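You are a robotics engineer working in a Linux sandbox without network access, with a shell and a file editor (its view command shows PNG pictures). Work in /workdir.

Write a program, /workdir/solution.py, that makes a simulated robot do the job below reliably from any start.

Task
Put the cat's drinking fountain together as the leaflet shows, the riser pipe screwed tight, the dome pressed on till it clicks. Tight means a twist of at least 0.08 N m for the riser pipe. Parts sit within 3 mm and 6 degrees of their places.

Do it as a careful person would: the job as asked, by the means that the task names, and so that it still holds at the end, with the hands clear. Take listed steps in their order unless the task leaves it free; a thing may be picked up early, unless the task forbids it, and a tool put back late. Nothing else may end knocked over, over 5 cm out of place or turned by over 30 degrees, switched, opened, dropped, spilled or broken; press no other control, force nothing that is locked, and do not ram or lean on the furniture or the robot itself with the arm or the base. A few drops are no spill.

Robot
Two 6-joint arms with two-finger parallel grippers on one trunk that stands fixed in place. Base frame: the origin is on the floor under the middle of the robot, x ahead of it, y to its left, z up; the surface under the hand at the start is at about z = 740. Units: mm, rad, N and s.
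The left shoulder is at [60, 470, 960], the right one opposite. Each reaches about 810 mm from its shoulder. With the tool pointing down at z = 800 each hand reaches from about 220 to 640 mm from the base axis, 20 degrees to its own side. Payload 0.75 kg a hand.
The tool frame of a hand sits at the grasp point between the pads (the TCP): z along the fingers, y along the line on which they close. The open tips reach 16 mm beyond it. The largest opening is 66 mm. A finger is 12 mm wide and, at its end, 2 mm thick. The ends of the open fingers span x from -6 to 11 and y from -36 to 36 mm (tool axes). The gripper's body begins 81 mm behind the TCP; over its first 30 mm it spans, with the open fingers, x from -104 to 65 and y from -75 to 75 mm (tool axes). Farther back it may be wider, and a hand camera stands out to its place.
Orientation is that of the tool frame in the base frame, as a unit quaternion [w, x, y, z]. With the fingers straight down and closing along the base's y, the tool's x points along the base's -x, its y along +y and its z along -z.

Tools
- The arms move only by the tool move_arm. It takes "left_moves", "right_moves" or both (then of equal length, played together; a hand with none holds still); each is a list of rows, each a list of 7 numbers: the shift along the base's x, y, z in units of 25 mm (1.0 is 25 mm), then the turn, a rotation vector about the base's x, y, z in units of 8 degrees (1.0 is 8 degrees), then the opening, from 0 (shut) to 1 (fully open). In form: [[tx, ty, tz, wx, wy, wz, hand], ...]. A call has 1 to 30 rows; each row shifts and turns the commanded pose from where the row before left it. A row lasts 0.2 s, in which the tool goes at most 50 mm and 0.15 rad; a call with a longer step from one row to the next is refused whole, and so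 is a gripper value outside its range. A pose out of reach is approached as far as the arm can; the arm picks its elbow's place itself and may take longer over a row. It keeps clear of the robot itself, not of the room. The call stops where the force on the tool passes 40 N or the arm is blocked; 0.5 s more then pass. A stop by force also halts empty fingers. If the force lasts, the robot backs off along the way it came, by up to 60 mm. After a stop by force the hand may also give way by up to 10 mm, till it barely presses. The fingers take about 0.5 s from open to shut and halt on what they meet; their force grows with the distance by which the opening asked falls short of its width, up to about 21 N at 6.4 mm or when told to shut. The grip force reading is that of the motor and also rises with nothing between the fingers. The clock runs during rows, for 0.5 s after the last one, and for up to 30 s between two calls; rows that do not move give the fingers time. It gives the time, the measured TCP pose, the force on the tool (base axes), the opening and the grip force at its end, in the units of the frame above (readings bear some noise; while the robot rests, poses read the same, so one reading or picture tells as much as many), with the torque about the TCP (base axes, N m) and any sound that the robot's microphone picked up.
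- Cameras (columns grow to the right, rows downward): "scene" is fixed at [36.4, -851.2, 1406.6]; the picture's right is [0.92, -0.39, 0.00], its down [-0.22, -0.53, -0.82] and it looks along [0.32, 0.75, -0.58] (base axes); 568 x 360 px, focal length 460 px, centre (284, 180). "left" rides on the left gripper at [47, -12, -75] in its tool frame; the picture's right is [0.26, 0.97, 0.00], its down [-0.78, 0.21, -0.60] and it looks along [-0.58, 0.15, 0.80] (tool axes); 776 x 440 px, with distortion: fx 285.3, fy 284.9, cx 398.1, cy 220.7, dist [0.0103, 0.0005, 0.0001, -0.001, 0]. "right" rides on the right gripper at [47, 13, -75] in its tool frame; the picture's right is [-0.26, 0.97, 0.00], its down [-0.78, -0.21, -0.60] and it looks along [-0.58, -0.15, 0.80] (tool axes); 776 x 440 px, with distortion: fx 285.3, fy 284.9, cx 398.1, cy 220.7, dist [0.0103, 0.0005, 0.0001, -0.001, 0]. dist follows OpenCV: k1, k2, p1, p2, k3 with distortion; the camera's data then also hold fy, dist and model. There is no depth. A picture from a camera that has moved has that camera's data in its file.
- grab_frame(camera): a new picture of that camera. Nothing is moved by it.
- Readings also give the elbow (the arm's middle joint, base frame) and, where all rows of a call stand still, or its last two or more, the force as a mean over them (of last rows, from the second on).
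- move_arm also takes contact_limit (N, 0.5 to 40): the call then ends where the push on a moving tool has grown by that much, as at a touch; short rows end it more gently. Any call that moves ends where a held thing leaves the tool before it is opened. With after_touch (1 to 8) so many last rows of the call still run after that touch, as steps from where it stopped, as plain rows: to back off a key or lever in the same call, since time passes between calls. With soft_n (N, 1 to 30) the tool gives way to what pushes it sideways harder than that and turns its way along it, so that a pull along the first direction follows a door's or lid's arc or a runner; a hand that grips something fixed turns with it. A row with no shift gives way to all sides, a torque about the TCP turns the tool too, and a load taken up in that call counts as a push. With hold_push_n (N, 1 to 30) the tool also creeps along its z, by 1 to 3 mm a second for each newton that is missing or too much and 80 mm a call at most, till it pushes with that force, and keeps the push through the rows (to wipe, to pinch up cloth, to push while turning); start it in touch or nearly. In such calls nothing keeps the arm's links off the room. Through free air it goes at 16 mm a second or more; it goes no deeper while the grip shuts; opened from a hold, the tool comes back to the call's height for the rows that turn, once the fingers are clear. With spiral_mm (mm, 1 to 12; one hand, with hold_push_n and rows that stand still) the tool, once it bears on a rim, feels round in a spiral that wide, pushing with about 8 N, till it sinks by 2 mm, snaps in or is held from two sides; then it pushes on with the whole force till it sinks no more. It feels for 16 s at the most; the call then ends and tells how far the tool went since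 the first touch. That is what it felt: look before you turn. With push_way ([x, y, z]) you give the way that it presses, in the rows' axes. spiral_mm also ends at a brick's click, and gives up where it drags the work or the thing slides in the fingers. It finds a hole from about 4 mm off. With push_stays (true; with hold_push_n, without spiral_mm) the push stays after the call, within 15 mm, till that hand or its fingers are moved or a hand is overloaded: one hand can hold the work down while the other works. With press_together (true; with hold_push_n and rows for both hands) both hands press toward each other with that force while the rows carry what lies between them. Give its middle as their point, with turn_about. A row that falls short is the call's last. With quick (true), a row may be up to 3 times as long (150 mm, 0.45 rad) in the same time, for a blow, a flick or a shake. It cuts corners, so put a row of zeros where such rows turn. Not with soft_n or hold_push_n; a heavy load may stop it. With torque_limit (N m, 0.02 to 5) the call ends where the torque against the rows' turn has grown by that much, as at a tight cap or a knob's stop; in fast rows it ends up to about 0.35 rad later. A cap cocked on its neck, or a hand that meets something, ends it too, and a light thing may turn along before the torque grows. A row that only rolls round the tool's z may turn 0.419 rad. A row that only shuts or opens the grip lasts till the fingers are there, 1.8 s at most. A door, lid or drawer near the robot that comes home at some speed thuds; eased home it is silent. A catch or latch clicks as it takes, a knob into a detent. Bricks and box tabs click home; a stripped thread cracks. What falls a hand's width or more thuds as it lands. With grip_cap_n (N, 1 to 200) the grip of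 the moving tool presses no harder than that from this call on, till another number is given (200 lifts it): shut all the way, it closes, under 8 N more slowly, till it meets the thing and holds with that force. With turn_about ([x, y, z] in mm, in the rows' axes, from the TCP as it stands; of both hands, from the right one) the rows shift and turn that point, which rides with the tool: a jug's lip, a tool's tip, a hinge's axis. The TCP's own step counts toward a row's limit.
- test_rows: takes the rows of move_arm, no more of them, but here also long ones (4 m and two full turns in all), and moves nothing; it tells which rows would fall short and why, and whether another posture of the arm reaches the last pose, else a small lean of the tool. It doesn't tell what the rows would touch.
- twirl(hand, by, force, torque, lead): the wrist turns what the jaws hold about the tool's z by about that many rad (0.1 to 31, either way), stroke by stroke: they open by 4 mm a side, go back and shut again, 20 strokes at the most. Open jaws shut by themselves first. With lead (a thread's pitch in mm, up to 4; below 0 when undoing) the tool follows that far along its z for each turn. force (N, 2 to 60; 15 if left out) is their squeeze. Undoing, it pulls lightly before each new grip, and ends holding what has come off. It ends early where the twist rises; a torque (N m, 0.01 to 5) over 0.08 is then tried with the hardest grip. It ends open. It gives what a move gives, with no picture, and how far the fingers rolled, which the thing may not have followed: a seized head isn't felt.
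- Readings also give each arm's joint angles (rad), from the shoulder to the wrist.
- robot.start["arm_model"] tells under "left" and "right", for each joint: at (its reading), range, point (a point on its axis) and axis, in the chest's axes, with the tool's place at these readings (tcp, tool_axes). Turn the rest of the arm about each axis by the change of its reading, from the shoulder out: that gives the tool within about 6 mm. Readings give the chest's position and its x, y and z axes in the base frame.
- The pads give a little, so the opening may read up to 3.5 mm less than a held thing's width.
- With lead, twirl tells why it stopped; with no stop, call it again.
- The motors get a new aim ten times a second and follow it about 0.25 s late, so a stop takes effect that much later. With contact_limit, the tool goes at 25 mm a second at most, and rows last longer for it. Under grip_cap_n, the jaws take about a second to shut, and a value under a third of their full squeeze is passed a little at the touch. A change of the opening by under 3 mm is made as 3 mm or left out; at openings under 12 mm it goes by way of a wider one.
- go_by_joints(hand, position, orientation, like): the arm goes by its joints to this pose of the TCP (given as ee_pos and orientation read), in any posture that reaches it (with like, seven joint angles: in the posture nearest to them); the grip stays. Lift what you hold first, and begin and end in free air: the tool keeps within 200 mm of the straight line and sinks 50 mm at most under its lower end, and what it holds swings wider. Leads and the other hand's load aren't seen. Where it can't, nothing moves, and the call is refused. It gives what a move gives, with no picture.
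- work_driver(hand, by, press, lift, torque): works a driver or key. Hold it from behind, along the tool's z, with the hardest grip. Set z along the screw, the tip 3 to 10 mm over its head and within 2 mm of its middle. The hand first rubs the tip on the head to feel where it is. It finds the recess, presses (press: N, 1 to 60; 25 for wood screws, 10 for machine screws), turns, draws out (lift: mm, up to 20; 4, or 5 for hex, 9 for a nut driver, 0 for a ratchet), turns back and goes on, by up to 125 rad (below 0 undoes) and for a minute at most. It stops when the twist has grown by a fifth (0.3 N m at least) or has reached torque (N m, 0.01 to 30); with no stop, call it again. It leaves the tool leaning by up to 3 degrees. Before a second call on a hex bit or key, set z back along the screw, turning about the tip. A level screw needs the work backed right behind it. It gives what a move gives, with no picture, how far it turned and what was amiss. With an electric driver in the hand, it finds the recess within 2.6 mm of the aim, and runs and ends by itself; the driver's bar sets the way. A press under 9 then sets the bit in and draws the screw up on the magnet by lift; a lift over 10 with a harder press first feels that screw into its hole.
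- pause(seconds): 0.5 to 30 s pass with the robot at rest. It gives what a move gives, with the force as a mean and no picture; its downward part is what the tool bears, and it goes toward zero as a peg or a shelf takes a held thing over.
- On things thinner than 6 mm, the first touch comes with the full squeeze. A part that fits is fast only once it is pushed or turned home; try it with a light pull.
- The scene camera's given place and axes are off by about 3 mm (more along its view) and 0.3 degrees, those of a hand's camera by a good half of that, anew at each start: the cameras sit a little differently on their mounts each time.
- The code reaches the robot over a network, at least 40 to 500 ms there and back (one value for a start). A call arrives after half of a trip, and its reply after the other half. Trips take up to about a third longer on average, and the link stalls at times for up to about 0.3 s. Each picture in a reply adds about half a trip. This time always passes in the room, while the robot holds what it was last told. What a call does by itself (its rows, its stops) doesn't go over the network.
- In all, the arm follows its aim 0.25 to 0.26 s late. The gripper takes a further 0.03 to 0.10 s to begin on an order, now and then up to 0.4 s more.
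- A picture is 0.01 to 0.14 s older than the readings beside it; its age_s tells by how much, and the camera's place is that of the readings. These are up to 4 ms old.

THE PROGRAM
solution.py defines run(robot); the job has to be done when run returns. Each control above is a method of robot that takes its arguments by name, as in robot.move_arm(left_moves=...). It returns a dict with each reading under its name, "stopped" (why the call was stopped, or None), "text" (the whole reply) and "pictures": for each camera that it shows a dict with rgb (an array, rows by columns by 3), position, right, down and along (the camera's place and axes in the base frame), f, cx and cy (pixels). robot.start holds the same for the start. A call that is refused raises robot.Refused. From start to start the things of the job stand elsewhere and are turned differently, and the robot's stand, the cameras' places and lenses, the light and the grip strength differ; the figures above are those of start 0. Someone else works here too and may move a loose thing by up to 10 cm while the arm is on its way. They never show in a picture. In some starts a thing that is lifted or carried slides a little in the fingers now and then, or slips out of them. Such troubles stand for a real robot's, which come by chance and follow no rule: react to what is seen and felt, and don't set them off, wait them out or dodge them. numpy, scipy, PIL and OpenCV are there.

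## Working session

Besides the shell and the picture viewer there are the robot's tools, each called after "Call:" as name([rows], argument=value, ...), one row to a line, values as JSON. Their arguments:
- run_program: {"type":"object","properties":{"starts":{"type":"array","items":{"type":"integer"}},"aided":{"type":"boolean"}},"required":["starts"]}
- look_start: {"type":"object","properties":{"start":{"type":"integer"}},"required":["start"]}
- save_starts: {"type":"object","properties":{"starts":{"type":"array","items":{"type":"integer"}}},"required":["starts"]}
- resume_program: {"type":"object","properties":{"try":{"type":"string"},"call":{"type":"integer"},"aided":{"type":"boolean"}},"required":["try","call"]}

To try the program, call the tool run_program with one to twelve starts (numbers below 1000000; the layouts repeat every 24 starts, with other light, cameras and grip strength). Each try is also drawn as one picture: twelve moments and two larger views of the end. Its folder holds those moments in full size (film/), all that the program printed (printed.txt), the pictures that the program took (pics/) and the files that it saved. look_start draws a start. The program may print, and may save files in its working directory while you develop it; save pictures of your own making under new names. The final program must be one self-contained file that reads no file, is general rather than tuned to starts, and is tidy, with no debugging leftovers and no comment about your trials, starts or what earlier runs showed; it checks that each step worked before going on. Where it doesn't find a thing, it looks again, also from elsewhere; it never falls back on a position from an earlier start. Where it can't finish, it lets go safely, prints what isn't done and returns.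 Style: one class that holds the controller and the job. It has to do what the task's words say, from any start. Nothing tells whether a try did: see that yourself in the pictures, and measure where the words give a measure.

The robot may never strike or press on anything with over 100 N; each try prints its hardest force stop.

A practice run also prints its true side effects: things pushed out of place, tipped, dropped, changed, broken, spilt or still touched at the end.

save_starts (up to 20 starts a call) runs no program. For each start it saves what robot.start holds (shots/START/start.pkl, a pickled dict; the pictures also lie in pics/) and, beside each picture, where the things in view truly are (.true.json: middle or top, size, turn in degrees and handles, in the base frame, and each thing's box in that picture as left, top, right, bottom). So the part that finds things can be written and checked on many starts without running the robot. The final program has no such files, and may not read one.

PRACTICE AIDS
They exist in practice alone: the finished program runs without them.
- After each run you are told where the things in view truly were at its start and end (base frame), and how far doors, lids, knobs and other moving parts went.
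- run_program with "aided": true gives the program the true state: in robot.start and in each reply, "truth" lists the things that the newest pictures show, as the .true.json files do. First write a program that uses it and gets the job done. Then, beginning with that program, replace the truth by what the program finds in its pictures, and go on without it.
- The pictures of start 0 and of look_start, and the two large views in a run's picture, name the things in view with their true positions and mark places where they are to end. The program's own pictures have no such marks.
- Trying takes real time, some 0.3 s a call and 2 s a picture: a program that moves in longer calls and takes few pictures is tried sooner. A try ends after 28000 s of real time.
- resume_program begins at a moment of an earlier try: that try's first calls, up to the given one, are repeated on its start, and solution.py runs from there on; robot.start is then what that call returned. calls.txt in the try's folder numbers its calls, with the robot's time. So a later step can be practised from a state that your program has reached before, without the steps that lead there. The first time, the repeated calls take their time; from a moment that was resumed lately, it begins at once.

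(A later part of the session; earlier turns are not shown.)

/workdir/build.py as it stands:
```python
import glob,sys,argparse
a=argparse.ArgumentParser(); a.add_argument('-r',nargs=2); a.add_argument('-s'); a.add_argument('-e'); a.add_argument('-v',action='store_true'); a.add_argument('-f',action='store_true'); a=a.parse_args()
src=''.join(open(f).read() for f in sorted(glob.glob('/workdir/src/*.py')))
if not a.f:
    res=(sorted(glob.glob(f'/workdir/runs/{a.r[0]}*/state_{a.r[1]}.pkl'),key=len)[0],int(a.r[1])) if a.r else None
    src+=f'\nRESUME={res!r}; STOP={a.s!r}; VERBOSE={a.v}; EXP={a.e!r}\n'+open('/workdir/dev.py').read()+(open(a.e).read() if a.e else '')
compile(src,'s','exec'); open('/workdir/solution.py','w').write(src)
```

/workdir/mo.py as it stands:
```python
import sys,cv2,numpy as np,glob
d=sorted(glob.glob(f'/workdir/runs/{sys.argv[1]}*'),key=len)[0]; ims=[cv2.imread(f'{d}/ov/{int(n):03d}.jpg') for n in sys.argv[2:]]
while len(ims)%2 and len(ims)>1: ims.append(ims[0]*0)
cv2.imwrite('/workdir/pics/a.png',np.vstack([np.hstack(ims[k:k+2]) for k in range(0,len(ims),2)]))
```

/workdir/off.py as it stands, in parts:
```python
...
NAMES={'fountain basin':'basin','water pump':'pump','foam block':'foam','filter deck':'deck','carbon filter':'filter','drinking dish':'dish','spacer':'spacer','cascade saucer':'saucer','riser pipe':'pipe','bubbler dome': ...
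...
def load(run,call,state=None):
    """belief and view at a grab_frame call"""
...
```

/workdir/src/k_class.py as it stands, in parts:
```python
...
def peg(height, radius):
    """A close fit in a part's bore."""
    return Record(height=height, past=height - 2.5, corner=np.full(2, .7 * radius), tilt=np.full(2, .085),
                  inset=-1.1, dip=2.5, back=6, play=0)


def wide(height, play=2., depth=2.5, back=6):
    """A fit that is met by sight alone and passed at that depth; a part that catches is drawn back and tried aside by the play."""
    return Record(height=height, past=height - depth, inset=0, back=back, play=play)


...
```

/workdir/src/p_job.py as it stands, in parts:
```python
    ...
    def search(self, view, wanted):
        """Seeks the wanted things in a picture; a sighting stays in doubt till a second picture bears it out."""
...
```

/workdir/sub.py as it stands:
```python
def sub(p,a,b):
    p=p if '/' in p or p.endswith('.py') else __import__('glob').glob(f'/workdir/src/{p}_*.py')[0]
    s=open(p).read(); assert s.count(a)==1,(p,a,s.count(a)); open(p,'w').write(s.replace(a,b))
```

```bash
cd /workdir; export OMP_NUM_THREADS=1; cat tt.py; python tt.py 038_start50 337 dish pipe pump basin | head -50
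```

```text
from off import *
st,log=pickle.load(open(sorted(glob.glob(f'/workdir/runs/{sys.argv[1]}*/log.pkl'),key=len)[0],'rb'))
for n,name,k,r in log:
    if name=='grab_frame' and n>=int(sys.argv[2]):
        print(n,[(NAMES.get(t['name']),t['centre'],t['foot_top_z'],t['yaw'],t['tilt']) for t in r['truth'] if NAMES.get(t['name']) in sys.argv[3:]])
337 [('basin', [327.0, 1.0, 771.0], [740.0, 802.0], 159.0, 0), ('pump', [328.0, 1.0, 767.0], [746.0, 787.0], -21.0, 0), ('dish', [328.0, -1.0, 904.0], [890.0, 918.0], -20.0, 0), ('pipe', [328.0, 1.0, 826.0], [778.0, 873.0], 133.0, 0)]
339 [('basin', [327.0, 1.0, 771.0], [740.0, 802.0], 159.0, 0), ('pump', [328.0, 1.0, 767.0], [746.0, 787.0], -21.0, 0), ('dish', [328.0, -1.0, 888.0], [873.0, 902.0], -20.0, 1), ('pipe', [328.0, 1.0, 826.0], [778.0, 873.0], 133.0, 0)]
341 [('basin', [327.0, 1.0, 771.0], [740.0, 802.0], 159.0, 0), ('pump', [328.0, 1.0, 767.0], [746.0, 787.0], -21.0, 0), ('dish', [328.0, -1.0, 889.0], [874.0, 903.0], -20.0, 1), ('pipe', [328.0, 1.0, 826.0], [778.0, 873.0], 133.0, 0)]
343 [('basin', [327.0, 1.0, 771.0], [740.0, 802.0], 159.0, 0), ('pump', [328.0, 1.0, 767.0], [746.0, 787.0], -21.0, 0), ('dish', [328.0, 0.0, 890.0], [876.0, 904.0], -20.0, 1), ('pipe', [328.0, 1.0, 826.0], [778.0, 873.0], 133.0, 0)]
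345 [('basin', [327.0, 1.0, 771.0], [740.0, 802.0], 159.0, 0), ('pump', [328.0, 1.0, 767.0], [746.0, 787.0], -21.0, 0), ('dish', [328.0, 0.0, 877.0], [862.0, 891.0], -20.0, 1), ('pipe', [328.0, 1.0, 826.0], [778.0, 873.0], 133.0, 0)]
349 [('basin', [327.0, 1.0, 771.0], [740.0, 802.0], 159.0, 0), ('pump', [328.0, 1.0, 767.0], [746.0, 787.0], -21.0, 0), ('dish', [324.0, -1.0, 880.0], [853.0, 907.0], -20.0, 7), ('pipe', [328.0, 1.0, 826.0], [778.0, 873.0], 133.0, 0)]
354 [('basin', [327.0, 1.0, 771.0], [740.0, 802.0], 159.0, 0), ('pump', [327.0, 2.0, 766.0], [746.0, 787.0], -21.0, 0), ('dish', [330.0, 1.0, 870.0], [856.0, 884.0], -20.0, 0), ('pipe', [327.0, 2.0, 826.0], [778.0, 873.0], 132.0, 0)]
356 [('basin', [327.0, 1.0, 771.0], [740.0, 802.0], 159.0, 0), ('pump', [328.0, 2.0, 767.0], [746.0, 789.0], -21.0, 3), ('dish', [333.0, 8.0, 871.0], [855.0, 888.0], -21.0, 2), ('pipe', [329.0, 5.0, 826.0], [778.0, 874.0], 132.0, 3)]
358 [('basin', [327.0, 2.0, 771.0], [740.0, 802.0], 159.0, 0), ('pump', [328.0, 1.0, 767.0], [746.0, 788.0], -21.0, 1), ('dish', [329.0, 2.0, 828.0], [812.0, 843.0], -21.0, 1), ('pipe', [328.0, 3.0, 826.0], [778.0, 874.0], 132.0, 1)]
360 [('basin', [327.0, 2.0, 771.0], [740.0, 802.0], 159.0, 0), ('pump', [327.0, 2.0, 767.0], [746.0, 787.0], -21.0, 0), ('dish', [328.0, 3.0, 825.0], [811.0, 838.0], -20.0, 0), ('pipe', [328.0, 2.0, 826.0], [778.0, 873.0], 132.0, 0)]
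362 [('basin', [327.0, 2.0, 771.0], [740.0, 802.0], 159.0, 0), ('pump', [327.0, 2.0, 767.0], [746.0, 787.0], -21.0, 0), ('dish', [328.0, 2.0, 822.0], [809.0, 836.0], -20.0, 0), ('pipe', [328.0, 2.0, 826.0], [778.0, 873.0], 132.0, 0)]
364 [('basin', [327.0, 2.0, 771.0], [740.0, 802.0], 159.0, 0), ('pump', [327.0, 2.0, 767.0], [746.0, 787.0], -21.0, 0), ('dish', [327.0, 2.0, 810.0], [796.0, 825.0], -20.0, 1), ('pipe', [328.0, 2.0, 826.0], [778.0, 873.0], 132.0, 0)]
369 [('basin', [327.0, 2.0, 771.0], [740.0, 802.0], 159.0, 0), ('pump', [328.0, 2.0, 767.0], [746.0, 787.0], -21.0, 0), ('dish', [327.0, 2.0, 809.0], [796.0, 822.0], -20.0, 0), ('pipe', [328.0, 2.0, 826.0], [778.0, 873.0], 132.0, 0)]
371 [('basin', [327.0, 2.0, 771.0], [740.0, 802.0], 159.0, 0), ('pump', [328.0, 2.0, 767.0], [746.0, 787.0], -21.0, 0), ('dish', [327.0, 2.0, 809.0], [796.0, 822.0], -20.0, 0), ('pipe', [328.0, 2.0, 826.0], [778.0, 873.0], 132.0, 0)]
373 [('basin', [327.0, 2.0, 771.0], [740.0, 802.0], 159.0, 0), ('pump', [328.0, 2.0, 767.0], [746.0, 787.0], -21.0, 0), ('dish', [327.0, 2.0, 809.0], [796.0, 822.0], -20.0, 0), ('pipe', [328.0, 2.0, 826.0], [778.0, 873.0], 132.0, 0)]
378 [('basin', [327.0, 2.0, 771.0], [740.0, 802.0], 159.0, 0), ('pump', [328.0, 2.0, 767.0], [746.0, 787.0], -21.0, 0), ('dish', [327.0, 2.0, 809.0], [796.0, 822.0], -20.0, 0), ('pipe', [328.0, 2.0, 826.0], [778.0, 873.0], 132.0, 0)]
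380 [('basin', [327.0, 2.0, 771.0], [740.0, 802.0], 159.0, 0), ('pump', [328.0, 2.0, 767.0], [746.0, 787.0], -21.0, 0), ('dish', [327.0, 2.0, 809.0], [796.0, 822.0], -20.0, 0), ('pipe', [328.0, 2.0, 826.0], [778.0, 873.0], 132.0, 0)]
382 [('basin', [327.0, 2.0, 771.0], [740.0, 802.0], 159.0, 0), ('pump', [328.0, 2.0, 767.0], [746.0, 787.0], -21.0, 0), ('dish', [327.0, 2.0, 809.0], [796.0, 822.0], -20.0, 0), ('pipe', [328.0, 2.0, 826.0], [778.0, 873.0], 132.0, 0)]
384 [('basin', [327.0, 2.0, 771.0], [740.0, 802.0], 159.0, 0), ('pump', [328.0, 2.0, 767.0], [746.0, 787.0], -21.0, 0), ('dish', [327.0, 2.0, 809.0], [796.0, 822.0], -20.0, 0), ('pipe', [328.0, 2.0, 826.0], [778.0, 873.0], 132.0, 0)]
386 [('basin', [327.0, 2.0, 771.0], [740.0, 802.0], 159.0, 0), ('pump', [328.0, 2.0, 767.0], [746.0, 787.0], -21.0, 0), ('dish', [327.0, 2.0, 809.0], [796.0, 822.0], -20.0, 0), ('pipe', [328.0, 2.0, 826.0], [778.0, 873.0], 132.0, 0)]
388 [('basin', [327.0, 2.0, 771.0], [740.0, 802.0], 159.0, 0), ('pump', [328.0, 2.0, 767.0], [746.0, 787.0], -21.0, 0), ('dish', [327.0, 2.0, 809.0], [796.0, 822.0], -20.0, 0), ('pipe', [328.0, 2.0, 826.0], [778.0, 873.0], 132.0, 0)]
390 [('basin', [327.0, 2.0, 771.0], [740.0, 802.0], 159.0, 0), ('pump', [328.0, 2.0, 767.0], [746.0, 787.0], -21.0, 0), ('dish', [327.0, 2.0, 809.0], [796.0, 822.0], -20.0, 0), ('pipe', [328.0, 2.0, 826.0], [778.0, 873.0], 132.0, 0)]
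395 [('basin', [327.0, 2.0, 771.0], [740.0, 802.0], 159.0, 0), ('pump', [327.0, 2.0, 767.0], [746.0, 787.0], -22.0, 1), ('dish', [327.0, 3.0, 809.0], [796.0, 822.0], -21.0, 0), ('pipe', [328.0, 2.0, 826.0], [778.0, 873.0], 131.0, 1)]
400 [('basin', [327.0, 2.0, 771.0], [740.0, 802.0], 159.0, 0), ('pump', [328.0, 2.0, 767.0], [746.0, 787.0], -21.0, 0), ('dish', [327.0, 3.0, 809.0], [796.0, 822.0], -21.0, 0), ('pipe', [328.0, 2.0, 826.0], [778.0, 873.0], 132.0, 0)]
402 [('basin', [327.0, 2.0, 771.0], [740.0, 802.0], 159.0, 0), ('pump', [328.0, 2.0, 767.0], [746.0, 787.0], -21.0, 0), ('dish', [327.0, 3.0, 809.0], [796.0, 822.0], -21.0, 0), ('pipe', [328.0, 2.0, 826.0], [778.0, 873.0], 132.0, 0)]
404 [('basin', [327.0, 2.0, 771.0], [740.0, 802.0], 159.0, 0), ('pump', [328.0, 2.0, 767.0], [746.0, 787.0], -21.0, 0), ('dish', [327.0, 3.0, 809.0], [796.0, 822.0], -21.0, 0), ('pipe', [328.0, 2.0, 826.0], [778.0, 873.0], 132.0, 0)]
409 [('basin', [327.0, 2.0, 771.0], [740.0, 802.0], 159.0, 0), ('pump', [328.0, 2.0, 767.0], [746.0, 787.0], -21.0, 0), ('dish', [327.0, 3.0, 809.0], [796.0, 822.0], -21.0, 0), ('pipe', [328.0, 2.0, 826.0], [778.0, 873.0], 132.0, 0)]
411 [('basin', [327.0, 2.0, 771.0], [740.0, 802.0], 159.0, 0), ('pump', [328.0, 2.0, 767.0], [746.0, 787.0], -21.0, 0), ('dish', [327.0, 3.0, 809.0], [796.0, 822.0], -21.0, 0), ('pipe', [328.0, 2.0, 826.0], [778.0, 873.0], 132.0, 0)]
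413 [('basin', [327.0, 2.0, 771.0], [740.0, 802.0], 159.0, 0), ('pump', [328.0, 2.0, 767.0], [746.0, 787.0], -21.0, 0), ('dish', [327.0, 3.0, 809.0], [796.0, 822.0], -21.0, 0), ('pipe', [328.0, 2.0, 826.0], [778.0, 873.0], 132.0, 0)]
415 [('basin', [327.0, 2.0, 771.0], [740.0, 802.0], 159.0, 0), ('pump', [328.0, 2.0, 767.0], [746.0, 787.0], -21.0, 0), ('dish', [327.0, 3.0, 809.0], [796.0, 822.0], -21.0, 0), ('pipe', [328.0, 2.0, 826.0], [778.0, 873.0], 132.0, 0)]
417 [('basin', [327.0, 2.0, 771.0], [740.0, 802.0], 159.0, 0), ('pump', [328.0, 2.0, 767.0], [746.0, 787.0], -21.0, 0), ('dish', [327.0, 3.0, 809.0], [796.0, 822.0], -21.0, 0), ('pipe', [328.0, 2.0, 826.0], [778.0, 873.0], 132.0, 0)]
422 [('basin', [327.0, 2.0, 771.0], [740.0, 802.0], 159.0, 0), ('pump', [327.0, 2.0, 767.0], [746.0, 787.0], -21.0, 1), ('dish', [327.0, 2.0, 809.0], [796.0, 822.0], -21.0, 0), ('pipe', [328.0, 2.0, 826.0], [778.0, 873.0], 132.0, 1)]
427 [('basin', [327.0, 2.0, 771.0], [740.0, 802.0], 159.0, 0), ('pump', [327.0, 2.0, 767.0], [746.0, 787.0], -21.0, 0), ('dish', [327.0, 2.0, 809.0], [796.0, 822.0], -21.0, 0), ('pipe', [328.0, 2.0, 826.0], [778.0, 873.0], 132.0, 0)]
429 [('basin', [327.0, 2.0, 771.0], [740.0, 802.0], 159.0, 0), ('pump', [327.0, 2.0, 767.0], [746.0, 787.0], -21.0, 0), ('dish', [327.0, 2.0, 809.0], [796.0, 822.0], -21.0, 0), ('pipe', [328.0, 2.0, 826.0], [778.0, 873.0], 132.0, 0)]
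431 [('basin', [327.0, 2.0, 771.0], [740.0, 802.0], 159.0, 0), ('pump', [327.0, 2.0, 767.0], [746.0, 787.0], -21.0, 0), ('dish', [327.0, 2.0, 809.0], [796.0, 822.0], -21.0, 0), ('pipe', [328.0, 2.0, 826.0], [778.0, 873.0], 132.0, 0)]
436 [('basin', [327.0, 2.0, 771.0], [740.0, 802.0], 159.0, 0), ('pump', [327.0, 2.0, 767.0], [746.0, 787.0], -21.0, 0), ('dish', [327.0, 2.0, 809.0], [796.0, 822.0], -21.0, 0), ('pipe', [328.0, 2.0, 826.0], [778.0, 873.0], 132.0, 0)]
438 [('basin', [327.0, 2.0, 771.0], [740.0, 802.0], 159.0, 0), ('pump', [327.0, 2.0, 767.0], [746.0, 787.0], -21.0, 0), ('dish', [327.0, 2.0, 809.0], [796.0, 822.0], -21.0, 0), ('pipe', [328.0, 2.0, 826.0], [778.0, 873.0], 132.0, 0)]
440 [('basin', [327.0, 2.0, 771.0], [740.0, 802.0], 159.0, 0), ('pump', [327.0, 2.0, 767.0], [746.0, 787.0], -21.0, 0), ('dish', [327.0, 2.0, 809.0], [796.0, 822.0], -21.0, 0), ('pipe', [328.0, 2.0, 826.0], [778.0, 873.0], 132.0, 0)]
442 [('basin', [327.0, 2.0, 771.0], [740.0, 802.0], 159.0, 0), ('pump', [327.0, 2.0, 767.0], [746.0, 787.0], -21.0, 1), ('dish', [327.0, 2.0, 809.0], [796.0, 822.0], -21.0, 0), ('pipe', [328.0, 2.0, 826.0], [778.0, 873.0], 132.0, 1)]
447 [('basin', [327.0, 2.0, 771.0], [740.0, 802.0], 159.0, 0), ('pump', [328.0, 2.0, 767.0], [746.0, 787.0], -21.0, 0), ('dish', [327.0, 2.0, 809.0], [796.0, 822.0], -21.0, 0), ('pipe', [328.0, 2.0, 826.0], [778.0, 873.0], 132.0, 0)]
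455 [('basin', [327.0, 2.0, 771.0], [740.0, 802.0], 159.0, 0), ('pump', [328.0, 2.0, 766.0], [746.0, 787.0], -21.0, 0), ('dish', [328.0, 3.0, 809.0], [796.0, 822.0], -21.0, 0), ('pipe', [328.0, 2.0, 826.0], [778.0, 873.0], 132.0, 0)]
```

```bash
cd /workdir; export OMP_NUM_THREADS=1; python tt.py 038_start54 329 dish pipe pump | head -40; python mo.py 038_start54 335 340 342 350
```

```text
329 [('pump', [347.0, -2.0, 766.0], [746.0, 787.0], 2.0, 0), ('dish', [346.0, -3.0, 888.0], [874.0, 902.0], 1.0, 0), ('pipe', [347.0, -2.0, 826.0], [778.0, 873.0], 124.0, 0)]
331 [('pump', [347.0, -2.0, 766.0], [746.0, 787.0], 2.0, 0), ('dish', [348.0, -1.0, 878.0], [865.0, 891.0], 1.0, 0), ('pipe', [347.0, -2.0, 826.0], [778.0, 873.0], 124.0, 0)]
335 [('pump', [347.0, -2.0, 766.0], [746.0, 787.0], 2.0, 0), ('dish', [345.0, -3.0, 881.0], [853.0, 908.0], 1.0, 7), ('pipe', [347.0, -2.0, 826.0], [778.0, 873.0], 124.0, 0)]
340 [('pump', [347.0, -2.0, 767.0], [746.0, 787.0], 2.0, 1), ('dish', [348.0, -2.0, 866.0], [823.0, 910.0], -11.0, 18), ('pipe', [347.0, -3.0, 826.0], [778.0, 873.0], 124.0, 1)]
342 [('pump', [347.0, 0.0, 767.0], [746.0, 788.0], 2.0, 2), ('dish', [347.0, 2.0, 827.0], [802.0, 851.0], -10.0, 7), ('pipe', [347.0, 2.0, 826.0], [778.0, 874.0], 124.0, 2)]
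344 [('pump', [347.0, -1.0, 767.0], [746.0, 788.0], 1.0, 1), ('dish', [347.0, 0.0, 826.0], [803.0, 849.0], -10.0, 6), ('pipe', [347.0, 0.0, 826.0], [778.0, 874.0], 124.0, 1)]
346 [('pump', [347.0, -2.0, 766.0], [746.0, 787.0], 1.0, 0), ('dish', [347.0, -2.0, 824.0], [802.0, 846.0], -10.0, 5), ('pipe', [347.0, -1.0, 826.0], [778.0, 873.0], 124.0, 0)]
348 [('pump', [347.0, -2.0, 767.0], [746.0, 787.0], 2.0, 0), ('dish', [347.0, -3.0, 820.0], [801.0, 838.0], -10.0, 3), ('pipe', [347.0, -2.0, 826.0], [778.0, 873.0], 124.0, 0)]
350 [('pump', [347.0, -2.0, 767.0], [746.0, 787.0], 2.0, 0), ('dish', [348.0, -2.0, 815.0], [802.0, 828.0], -10.0, 0), ('pipe', [348.0, -2.0, 826.0], [778.0, 873.0], 124.0, 0)]
353 [('pump', [347.0, -1.0, 767.0], [746.0, 788.0], 1.0, 1), ('dish', [348.0, -2.0, 818.0], [804.0, 831.0], 1.0, 0), ('pipe', [348.0, -1.0, 826.0], [778.0, 874.0], 123.0, 1)]
355 [('pump', [347.0, -1.0, 767.0], [746.0, 787.0], 1.0, 1), ('dish', [347.0, -1.0, 810.0], [796.0, 823.0], 1.0, 0), ('pipe', [348.0, -1.0, 826.0], [778.0, 873.0], 123.0, 1)]
360 [('pump', [347.0, -1.0, 767.0], [746.0, 787.0], 1.0, 0), ('dish', [347.0, 0.0, 809.0], [796.0, 822.0], 1.0, 0), ('pipe', [348.0, -1.0, 826.0], [778.0, 873.0], 124.0, 0)]
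362 [('pump', [347.0, -1.0, 767.0], [746.0, 787.0], 1.0, 0), ('dish', [347.0, 0.0, 809.0], [796.0, 822.0], 1.0, 0), ('pipe', [348.0, -1.0, 826.0], [778.0, 873.0], 124.0, 0)]
364 [('pump', [347.0, -1.0, 767.0], [746.0, 787.0], 1.0, 0), ('dish', [347.0, 0.0, 809.0], [796.0, 822.0], 1.0, 0), ('pipe', [348.0, -1.0, 826.0], [778.0, 873.0], 124.0, 0)]
371 [('pump', [347.0, -1.0, 767.0], [746.0, 787.0], 1.0, 0), ('dish', [347.0, 0.0, 809.0], [796.0, 822.0], 1.0, 0), ('pipe', [348.0, -1.0, 826.0], [778.0, 873.0], 124.0, 0)]
373 [('pump', [347.0, -1.0, 767.0], [746.0, 787.0], 1.0, 0), ('dish', [347.0, 0.0, 809.0], [796.0, 822.0], 1.0, 0), ('pipe', [348.0, -1.0, 826.0], [778.0, 873.0], 124.0, 0)]
375 [('pump', [347.0, -1.0, 767.0], [746.0, 787.0], 1.0, 0), ('dish', [347.0, 0.0, 809.0], [796.0, 822.0], 1.0, 0), ('pipe', [348.0, -1.0, 826.0], [778.0, 873.0], 124.0, 0)]
377 [('pump', [347.0, -1.0, 767.0], [746.0, 787.0], 1.0, 0), ('dish', [347.0, 0.0, 809.0], [796.0, 822.0], 1.0, 0), ('pipe', [348.0, -1.0, 826.0], [778.0, 873.0], 124.0, 0)]
379 [('pump', [347.0, -1.0, 767.0], [746.0, 787.0], 1.0, 0), ('dish', [347.0, 0.0, 809.0], [796.0, 822.0], 1.0, 0), ('pipe', [348.0, -1.0, 826.0], [778.0, 873.0], 124.0, 0)]
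381 [('pump', [347.0, -1.0, 767.0], [746.0, 787.0], 1.0, 0), ('dish', [347.0, 0.0, 809.0], [796.0, 822.0], 1.0, 0), ('pipe', [348.0, -1.0, 826.0], [778.0, 873.0], 124.0, 0)]
383 [('pump', [347.0, -1.0, 767.0], [746.0, 787.0], 1.0, 0), ('dish', [347.0, 0.0, 809.0], [796.0, 822.0], 1.0, 0), ('pipe', [348.0, -1.0, 826.0], [778.0, 873.0], 124.0, 0)]
385 [('pump', [347.0, -1.0, 767.0], [746.0, 787.0], 1.0, 0), ('dish', [347.0, 0.0, 809.0], [796.0, 822.0], 1.0, 0), ('pipe', [348.0, -1.0, 826.0], [778.0, 873.0], 124.0, 0)]
390 [('pump', [347.0, -1.0, 767.0], [746.0, 787.0], 2.0, 0), ('dish', [347.0, -1.0, 809.0], [796.0, 822.0], 1.0, 0), ('pipe', [347.0, -2.0, 826.0], [778.0, 873.0], 124.0, 0)]
395 [('pump', [347.0, -1.0, 766.0], [746.0, 787.0], 2.0, 0), ('dish', [347.0, -1.0, 809.0], [796.0, 822.0], 1.0, 0), ('pipe', [347.0, -1.0, 826.0], [778.0, 873.0], 124.0, 0)]
397 [('pump', [347.0, -1.0, 766.0], [746.0, 787.0], 2.0, 0), ('dish', [347.0, -1.0, 809.0], [796.0, 822.0], 1.0, 0), ('pipe', [347.0, -1.0, 826.0], [778.0, 873.0], 124.0, 0)]
399 [('pump', [347.0, -1.0, 766.0], [746.0, 787.0], 2.0, 0), ('dish', [347.0, -1.0, 809.0], [796.0, 822.0], 1.0, 0), ('pipe', [347.0, -1.0, 826.0], [778.0, 873.0], 124.0, 0)]
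406 [('pump', [347.0, -1.0, 766.0], [746.0, 787.0], 2.0, 0), ('dish', [347.0, -1.0, 809.0], [796.0, 822.0], 1.0, 0), ('pipe', [347.0, -1.0, 826.0], [778.0, 873.0], 124.0, 0)]
408 [('pump', [347.0, -1.0, 766.0], [746.0, 787.0], 2.0, 0), ('dish', [347.0, -1.0, 809.0], [796.0, 822.0], 1.0, 0), ('pipe', [347.0, -1.0, 826.0], [778.0, 873.0], 124.0, 0)]
410 [('pump', [347.0, -1.0, 766.0], [746.0, 787.0], 2.0, 0), ('dish', [347.0, -1.0, 809.0], [796.0, 822.0], 1.0, 0), ('pipe', [347.0, -1.0, 826.0], [778.0, 873.0], 124.0, 0)]
412 [('pump', [347.0, -1.0, 766.0], [746.0, 787.0], 2.0, 0), ('dish', [347.0, -1.0, 809.0], [796.0, 822.0], 1.0, 0), ('pipe', [347.0, -1.0, 826.0], [778.0, 873.0], 124.0, 0)]
414 [('pump', [347.0, -1.0, 766.0], [746.0, 787.0], 2.0, 0), ('dish', [347.0, -1.0, 809.0], [796.0, 822.0], 1.0, 0), ('pipe', [347.0, -1.0, 826.0], [778.0, 873.0], 124.0, 0)]
419 [('pump', [347.0, -1.0, 767.0], [746.0, 787.0], 2.0, 0), ('dish', [347.0, -1.0, 809.0], [796.0, 822.0], 2.0, 0), ('pipe', [347.0, -1.0, 826.0], [778.0, 873.0], 125.0, 0)]
424 [('pump', [347.0, -1.0, 766.0], [746.0, 787.0], 2.0, 0), ('dish', [347.0, -1.0, 809.0], [796.0, 822.0], 2.0, 0), ('pipe', [347.0, -1.0, 826.0], [778.0, 873.0], 125.0, 0)]
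426 [('pump', [347.0, -1.0, 766.0], [746.0, 787.0], 2.0, 0), ('dish', [347.0, -1.0, 809.0], [796.0, 822.0], 2.0, 0), ('pipe', [347.0, -1.0, 826.0], [778.0, 873.0], 125.0, 0)]
428 [('pump', [347.0, -1.0, 766.0], [746.0, 787.0], 2.0, 0), ('dish', [347.0, -1.0, 809.0], [796.0, 822.0], 2.0, 0), ('pipe', [347.0, -1.0, 826.0], [778.0, 873.0], 125.0, 0)]
430 [('pump', [347.0, -1.0, 766.0], [746.0, 787.0], 2.0, 0), ('dish', [347.0, -1.0, 809.0], [796.0, 822.0], 2.0, 0), ('pipe', [347.0, -1.0, 826.0], [778.0, 873.0], 125.0, 0)]
432 [('pump', [347.0, -1.0, 766.0], [746.0, 787.0], 2.0, 0), ('dish', [347.0, -1.0, 809.0], [796.0, 822.0], 2.0, 0), ('pipe', [347.0, -1.0, 826.0], [778.0, 873.0], 125.0, 0)]
439 [('pump', [347.0, -1.0, 766.0], [746.0, 787.0], 2.0, 0), ('dish', [347.0, -1.0, 809.0], [796.0, 822.0], 2.0, 0), ('pipe', [347.0, -1.0, 826.0], [778.0, 873.0], 125.0, 0)]
441 [('pump', [347.0, -1.0, 766.0], [746.0, 787.0], 2.0, 0), ('dish', [347.0, -1.0, 809.0], [796.0, 822.0], 2.0, 0), ('pipe', [347.0, -1.0, 826.0], [778.0, 873.0], 125.0, 0)]
443 [('pump', [347.0, -1.0, 766.0], [746.0, 787.0], 2.0, 0), ('dish', [347.0, -1.0, 809.0], [796.0, 822.0], 2.0, 0), ('pipe', [347.0, -1.0, 826.0], [778.0, 873.0], 125.0, 0)]
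```

```bash
cd /workdir; cat > tt.py <<'E'
from off import *
st,log=pickle.load(open(sorted(glob.glob(f'/workdir/runs/{sys.argv[1]}*/log.pkl'),key=len)[0],'rb'))
lo,hi=map(int,sys.argv[2].split('-'))
for n,name,k,r in log:
    if name=='grab_frame' and lo<=n<=hi:
        print(n,*[f"{NAMES.get(t['name'])} {t['centre']} {t['foot_top_z']} yaw {t['yaw']} tilt {t['tilt']};" for t in r['truth'] if NAMES.get(t['name']) in sys.argv[3:]])
E
cat > pg.py <<'E'
import sys,glob,re
name=sys.argv[1]
for run in sys.argv[2:]:
  for d in sorted(glob.glob(f'runs/{run}_*')):
    try: L=open(d+'/log.txt').read().split('\n')
    except: continue
    for i,l in enumerate(L):
        if l.strip().startswith('tuck '+name):
            seg=[]
            for m in L[i+1:i+16]:
                seg.append(m)
                if 'off seat' in m: break
            mv=[re.search(r'miss \[([^\]]*)\]',m).group(1).split()[:3] for m in seg if ' miss ' in m][-4:]
            off=re.search(r'\[([^\]]*)\]',seg[-1]).group(1).split()[:5] if 'off seat' in seg[-1] else None
            print(d[5:],l.split()[-1],' | '.join(' '.join(f'{float(x):4.1f}' for x in m) for m in mv),'=>',' '.join(off or []))
E
python pg.py dish 035 037 038; grep -n "dish\|deck" src/b_shapes.py
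```

```text
035_start15 0 -1.2 -1.5 -6.0 | -0.1  1.0 -1.3 |  0.1 -0.2 -4.7 |  0.1 -0.5 -0.0 => 0. -0.9 57.9 -0.3 0.
035_start23 0  0.0  1.4 -0.1 |  0.9  2.7  2.4 |  2.0  2.1  1.5 |  1.0  0.7 -0.8 => 1. 0.5 56.8 0.2 -0.1
035_start24 0  1.0  0.2  1.9 |  0.3  1.7 -0.2 | -0.6  2.5  1.6 |  0.2 -0.1 -1.4 => 0.1 0.2 56.5 0. 0.2
035_start26 0 -0.6  0.4 -9.3 |  1.9  2.3  0.0 |  0.2  0.6 -6.6 | -0.4  0.5 -2.8 => -0.7 0.7 55.2 -0.3 0.1
035_start27 0 -0.1  1.0 -0.9 |  0.8  3.2  0.2 |  2.6  2.5  0.4 | -0.9 -1.0 -3.0 => -1.3 -1.4 55.3 -0.8 1.
035_start28 0  0.5  1.2  0.2 |  0.6  1.5  0.6 |  0.5  2.3  1.3 | -0.4  0.8 -1.2 => -0.2 0.6 57. -0.2 0.3
035_start29 0  0.6  1.3  7.0 |  1.4  3.4 -0.7 |  2.3  1.3 -2.2 |  0.7  0.0 -1.5 => 1.2 0.3 56.6 0.2 -1.1
035_start30 0  0.0  0.1  0.3 |  1.5  2.1  1.8 |  1.6  1.6  1.2 |  0.6  0.3  1.5 => 0.7 0.5 59.4 0.1 -0.1
035_start31 0  0.5  1.2 -0.9 |  2.7  2.2  2.9 |  3.6  1.4  1.6 | -0.7  1.1 -2.4 => -0.7 0.9 55.4 -0.2 0.
035_start32 0 -0.1  0.7  1.1 |  2.8  2.1  1.0 |  3.3  1.1  0.7 |  0.4  1.5  1.1 => 0.4 1.5 59.1 0.4 -0.4
035_start33 0  0.5 -1.2 -0.6 |  2.9  4.1  4.4 |  3.2  1.3  2.7 |  0.6  0.1  0.5 => 0.7 0.3 58.5 0.1 -0.2
037_start37 0 -1.2 -1.0 -4.0 |  1.5  1.3 -0.4 |  1.8  2.0  1.2 | -0.9 -1.7 -3.2 => -0.9 -1.6 55. -0.2 0.2
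037_start38 0 -0.8 -0.1  0.1 | -0.5  0.9  1.6 |  1.7  1.3  2.1 |  0.2 -1.4  0.4 => 0.1 -1. 58.3 0.4 -0.
037_start39 0  0.6  1.0 -0.2 |  1.2  2.7  1.4 |  3.1  1.8  2.0 |  0.5 -0.5 -0.5 => 0.5 -0.3 57.5 0.3 -0.
037_start40 0  0.8 -0.3 -3.7 |  2.7  3.7  4.4 |  4.8  2.7  1.9 |  0.4  0.5 -1.0 => 0.1 0.8 56.4 0.2 -0.
037_start41 0  0.2  0.4 -1.0 |  2.7  2.9  3.7 |  3.6  1.9  3.7 |  1.0  1.4  1.3 => 1.1 1.6 59. 0.3 0.1
037_start42 0  0.9  0.3 -1.6 |  1.7  3.0  0.8 |  3.8  2.4  0.0 | -0.2 -0.2 -0.3 => -0.2 -0.2 57.5 -0.1 0.
037_start43 0 -0.4  0.8  2.0 |  1.2  0.4  2.8 |  2.5  0.8  2.1 |  0.0  0.2  1.3 => 0.2 0.3 59.1 0.6 -0.2
037_start44 0 -0.1  0.2  0.6 | -1.1  4.7  2.7 | -1.1  3.7  2.3 |  0.1 -0.5  0.1 => 0.6 -0.5 58. 0.1 -0.1
037_start45 0 -1.0 -0.9 -0.1 |  0.3  2.1  1.8 | -0.6  2.2  2.2 | -1.1 -1.0 -0.1 => -1.1 -1. 57.7 0.2 0.
037_start46 0  0.6 -0.4 -1.5 |  3.7 -0.9  2.1 |  5.5 -0.9  2.0 |  0.4  1.1  1.4 => 0.6 1.5 59.1 0. -0.1
037_start47 0  0.4  0.3 -0.2 |  0.4  2.5  1.5 |  1.6  2.4  1.6 |  0.2  0.2 -1.2 => 0.6 0.1 56.8 0.1 -0.2
037_start58 0 -0.6 -0.1 -1.0 |  0.3  3.0  1.2 |  0.1  2.3  2.2 |  0.1  1.8  2.7 => 0.3 2.3 60.6 0.6 -0.4
038_start38 0 -0.3 -1.1  0.5 |  1.0  0.8  3.2 |  1.2  0.2  3.4 |  1.3  0.3  3.1 => 1.5 0.6 60.9 0.5 -0.6
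038_start48 0  0.5 -1.0 -0.5 |  1.4  0.5  0.1 |  4.1 -0.5 -0.1 | -0.6 -0.3 -0.7 => -0.5 -0. 57.5 -0. -0.1
038_start49 0  0.5 -0.7  1.3 |  1.0  0.2  1.0 |  0.6  0.7  1.0 | -0.2 -0.4 -0.5 => -0.2 -0.4 57.6 -0. -0.1
038_start50 0 -0.1 -0.0  0.5 |  3.8  0.3  1.0 |  4.3 -0.6  1.0 |  2.8  0.2  4.0 => 3.1 0.4 62.3 0.7 -0.3
038_start51 0 -0.8 -0.2 -1.6 | -0.3  1.4 -0.3 |  2.3  0.1 -0.3 | -0.4 -0.2 -0.9 => -0.3 -0.4 56.9 -0. 0.3
038_start52 0 -0.4 -0.1 -0.3 |  1.1  2.4  2.3 |  2.1  1.2  1.7 | -1.0 -2.6 -3.8 => -1.2 -2.6 54.4 -0.8 0.2
038_start53 0  0.5  1.0  1.1 |  1.8  3.6  4.0 |  2.7  2.0  4.1 |  0.4 -0.7 -1.2 => 0.3 -0.5 57.1 0. 0.1
038_start54 0 -0.2  1.6  0.7 |  2.9  5.2  8.4 |  4.2  5.3  9.6 |  1.3  1.5  1.1 => 1. 1.4 58.4 0.5 -0.3
038_start55 0  0.4 -1.7 -0.6 |  1.9  2.5  1.7 |  2.2  2.3  1.6 | -1.5 -1.7 -1.7 => -1.4 -2.1 56.2 -0.2 0.3
038_start56 0  1.4  1.2  2.3 |  2.2  2.3  2.3 |  3.4  0.6  2.7 | -0.1  0.1 -0.1 => -0.2 0.2 57.8 -0.1 -0.1
038_start57 0  0.3  1.0 -0.2 |  1.1 -0.0 -1.3 |  2.9  1.0 -0.4 | -0.5 -0.6 -2.2 => -0.6 -0.6 55.6 -0.3 0.4
038_start58 0  0.5  0.5  0.9 | -1.4  2.3  1.3 | -1.9  2.8  1.9 |  0.5 -0.9  0.4 => 0.6 -0.9 58.3 -0.2 0.
90:        'deck': make_shape(
99:        'dish': make_shape(
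```

```bash
cd /workdir; sed -n 85,125p src/b_shapes.py; for p in deck dish spacer saucer; do echo == $p; python pg.py $p 02? 03? | awk '{split($0,a,"=>"); n=split(a[2],b," "); print $1,$2,b[1],b[2],b[3]}' | sort -k5 -n -r | head -7; python pg.py $p 02? 03? | wc -l; done
```

```text
            plain=[curve(pump, 'light', -2.5, 'skyline'), curve(stud, 'light', 12, 'hull')]),
        'foam': make_shape([curve(foam, 'yellow', 5, 'hull')], [foam], mark=('yellow', 1, 17, 14, 14)),
        'pipe': make_shape(
            pipe + [curve(ring(8, 0), 'orange', 5)], [rod(8, 0, 83.8, 20), rod(5.7, 80, 95, 20)],
            mark=('orange', 1, 55, 10, 30), is_round=True, plain=pipe),
        'deck': make_shape(
            [curve(frame(189, 139, 4.6, 8), 'red', 12), curve(ring(8.5, 17), 'light', -12), curve(ring(14.9, 17), 'light', 4),
             *[curve(frame(46.4, 91.2, 8.8, x=55 * s), 'light', -3) for s in both]],
            [block(189, 139, 0, 4.6, 8), rod(14.9, 0, 17, 20), *[wall for s in both for wall in walls(46.4, 91.2, 0, 8.8, 2.5, 55 * s)]],
            mark=('white', 1, 5, 55, 60), bore=(8.5, 0, 17),
            dots=[(55 * s + 9.68 * (i - 1.5), 10.34 * (j - 3.5), 4.6) for s in both for i in range(4) for j in range(8)]),
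        'filter': make_shape(
            [curve(carbon, 'green', 3.5, 'hull'), *[curve(frame(34.4, 37.1, 15, y=21.2 * s), 'green', -5) for s in both]],
            [carbon], mark=('green', 1, 10, 28, 35)),
        'dish': make_shape(
            glints(frame(200.2, 150.2, 16.2), frame(195.7, 145.7, 16.2), frame(184.3, 134.2, 9.1), ring(8.65, 26), ring(14.8, 26)),
            [block(192, 142, 0, 9), rod(14.8, 0, 26, 20), *walls(195.7, 145.7, 6, 16.2, 2.2)],
            mark=('light', -1, 26, 8, 8), bore=(8.5, 0, 26), dots=[(78 * s, 15 * (j - 3), 9.1) for s in both for j in range(7)],
            plain=[curve(frame(200, 150, 16.2), 'light', 6), curve(ring(8.5, 26), 'light', -10), curve(ring(14.7, 26), 'light', 2.5)]),
        'spacer': make_shape(
            glints(rod(13.7, 0, 22), role='hull') + glints(ring(13.7, 22), ring(8.7, 22), ring(9, 0)),
            [rod(13.7, 0, 22, 20)], mark=('light', -1, 22, 7, 8), bore=(9, 0, 22), is_round=True,
            plain=[curve(rod(13.5, 0, 22), 'light', 3, 'hull'), curve(ring(8.5, 22), 'light', -11)]),
        'saucer': make_shape(
            [curve(rod(41.8, 7.9, 9), 'teal', 6, 'hull'), curve(ring(8.4, 18), 'teal', -5), curve(ring(13.4, 18), 'light', 3.5)],
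            [rod(41.8, 2, 5, 20), rod(13.4, 0, 18, 20)], mark=('teal', 1, 9, 36, 25), bore=(8.4, 0, 18), is_round=True),
        'dome': make_shape(
            [curve(dome, 'light', 1.7, 'hull', signed=False), curve(ring(2.4, 22.3), 'light', -6)],
            [turned((19.8, 0), (19.8, 12.4), (14, 19.2), (4, 22), count=16)], mark=('teal', 1, 13, 18, 14), is_round=True,
            plain=[curve(dome, 'teal', 4, 'hull'), curve(ring(2.4, 22.3), 'light', -6)]),
        'socket': make_shape([], [rod(13, 0, 15, 12)], is_round=True),
        'tray': make_shape([curve(block(301, 261, 2, 11, 12), 'light', -4, 'hull', .01)], walls(288, 248, 0, 11, 6)),
    }


def make_finger(side):
    """A finger in the tool's axes, with the origin on its pad."""
    blade = np.array([(8.8, 0, 16.3), (-1.2, 0, 16.3), (8.8, 1.6, 16.3), (-1.2, 1.6, 16.3), (-24.6, 5.9, -54), (-24.6, 26, -54),
                      (20.5, 4.4, -39.6), (20.5, 24, -39.6), (-24, 7, -64), (18, 8, -64), (-24, 26, -64), (18, 26, -64)])
    root = np.array([(x, y, z) for y in (6, 27) for x, z in
                     ((20, -37), (26, -41), (28.5, -48), (26, -55), (19, -59), (10, -80), (-22, -80), (0, -40))])
== deck
032_start4 0 2.9 -5.4 82.2
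038_start50 0 2.5 -3.3 81.2
032_start21 0 0.8 -1.5 76.7
037_start40 0 -0.2 -2.4 75.7
037_start41 0 0.7 -0.9 74.7
038_start49 0 0.6 -1. 74.1
038_start48 0 1.4 -0.8 73.5
69
== dish
032_start5 0 2.3 2.4 62.4
038_start50 0 3.1 0.4 62.3
033_start17 0 1.8 1.9 62.3
038_start38 0 1.5 0.6 60.9
037_start58 0 0.3 2.3 60.6
033_start21 0 1.7 1. 60.5
033_start15 0 -0.3 0.2 60.3
56
== spacer
035_start26 0 1.1 2.9 39.4
033_start17 1 2.2 1.7 38.9
033_start17 0 1.7 2. 38.8
033_start25 0 0. 0.7 34.6
035_start32 0 1.2 -0.1 34.4
031_start7 0 0.7 1.3 33.7
033_start6 0 0. -0. 33.5
60
== saucer
031_start7 1 3. 1.4 20.5
032_start4 0 1. 1.7 18.7
031_start7 0 0.4 2.2 18.3
035_start32 0 1. 2.1 14.4
035_start30 0 -0.7 -0.5 13.5
035_start24 0 0.5 0.3 13.3
033_start15 0 0.4 1.1 13.3
59
```

```bash
cd /workdir; export OMP_NUM_THREADS=1; cp -r src old/src_038; python - <<'E'
from sub import sub
sub('k',"[wide(77), peg(66, 8.5), wide(6)]","[wide(73), peg(61.5, 8.5), wide(6)]")
E
for f in $(grep -l "slipped out" runs/0[23]*/log.txt); do echo $f; grep -B4 "slipped out" $f | cut -c1-170 | grep -v truth | tail -5; done 2>&1 | head -70
```

```text
runs/031_start1/log.txt
   [295] left saw filter 2:280/1.00 S 1 cam [-0.   0.  -0.1  0.  -0.   0. ]
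   [296] left at [481.3 351.6 768.8] miss [ 0.5 -0.7  0.8 -0.1 -0.2 -0.1] gap 61.0 F [-3.9, 0.7, 5.0] t 561.9 
   [297] left grip 0 gap 44.5 9.3
   [298] move_arm stopped in row 7 (left hand): the held thing left the tool; the commanded pose is now the measured one ['stopped in row 7 (left hand): the held thing le
the filter 2 slipped out of the fingers
runs/032_start2/log.txt
=== put pump at call 56, t 125.9
   [57] move_arm stopped in row 5 (left hand): the held thing left the tool; the commanded pose is now the measured one ['stopped in row 5 (left hand): the held thing lef
the pump slipped out of the fingers
runs/032_start25/log.txt
   [347] right at [ 659.6 -340.8  773. ] miss [-0.2  1.  -0.9  0.3 -0.1 -0.1] gap 45.9 F [-13.2, -1.8, 2.0] t 696.7 
   [348] right grip 0 gap 28.6 28.8
   [349] right at [ 658.6 -341.4  793.1] miss [-1.5 -0.3 -5.3 -0.2  0.3  0.1] gap 28.3 F [7.2, 0.7, -6.6] t 700.0 
   [350] move_arm stopped in row 6 (right hand): the held thing left the tool; the commanded pose is now the measured one ['stopped in row 6 (right hand): the held thing 
the dish slipped out of the fingers
runs/033_start13/log.txt
   [263] left at [472.9 373.  767.4] miss [-1.2 -0.  -1.3  0.1  0.4 -0.1] gap 60.8 F [-2.9, 0.4, 2.1] t 479.4 
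   [264] left grip 0 gap 44.5 10.9
   [265] left at [474.9 372.3 794.6] miss [ 0.4 -0.8  1.9 -0.2  0.   0.1] gap 44.5 F [-0.2, -0.1, -4.5] t 483.1 
   [266] move_arm stopped in row 6 (left hand): the held thing left the tool; the commanded pose is now the measured one ['stopped in row 6 (left hand): the held thing le
the filter 1 slipped out of the fingers
runs/035_start10/log.txt
   [275] right at [308.4  -7.8 862.3] miss [-0.  -0.6 -0.1  0.1 -0.2  0.3] gap 14.8 F [1.0, 0.7, 2.0] t 553.1 
   [276] right saw basin:115/0.65 filter 1:66/0.83 pipe:60/0.83 foam 1:24/0.96 pump:27/0.81 S 3 cam [-0.1  0.  -0.   0.  -0.   0. ]
      pipe off seat [ 1.1  1.2  0.5  1.1 -0.8  0.2]
   [278] move_arm stopped in row 9 (right hand): the held thing left the tool; the commanded pose is now the measured one ['stopped in row 9 (right hand): the held thing 
the pipe slipped out of the fingers
runs/038_start51/log.txt
   [341] right at [ 601.9 -370.9  774.2] miss [ 0.5 -1.   1.1 -0.1 -0.4  0.2] gap 45.6 F [0.2, -0.6, 1.3] t 751.6 
   [342] right grip 0 gap 29.3 25.5
   [343] right at [ 599.3 -371.1  792.8] miss [-2.8 -0.4 -6.2 -0.1  0.6 -0.1] gap 29.3 F [1.0, 0.1, -6.5] t 755.7 
   [344] move_arm stopped in row 6 (right hand): the held thing left the tool; the commanded pose is now the measured one ['stopped in row 6 (right hand): the held thing 
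the dish slipped out of the fingers
```

```bash
cd /workdir; export OMP_NUM_THREADS=1; python build.py; cat rep.sh
```

```text
# rep.sh RUN : short report of a batch
for d in /workdir/runs/$1_start*; do echo "--- $(basename $d) $(grep -E '^=== ' $d/log.txt | grep -v -E 'press' | sed -E 's/=== (.*) at call ([0-9]+).*/\1:\2/; s/put [a-z]+( [12])?/+/' | tr '\n' ' ')"; grep -E "NOT SEEN|STOPPED|slipped|can't|move_arm|Traceback|Error|Not done|put together" $d/log.txt | grep -v "heard: snap'\]" | cut -c1-170; done
```

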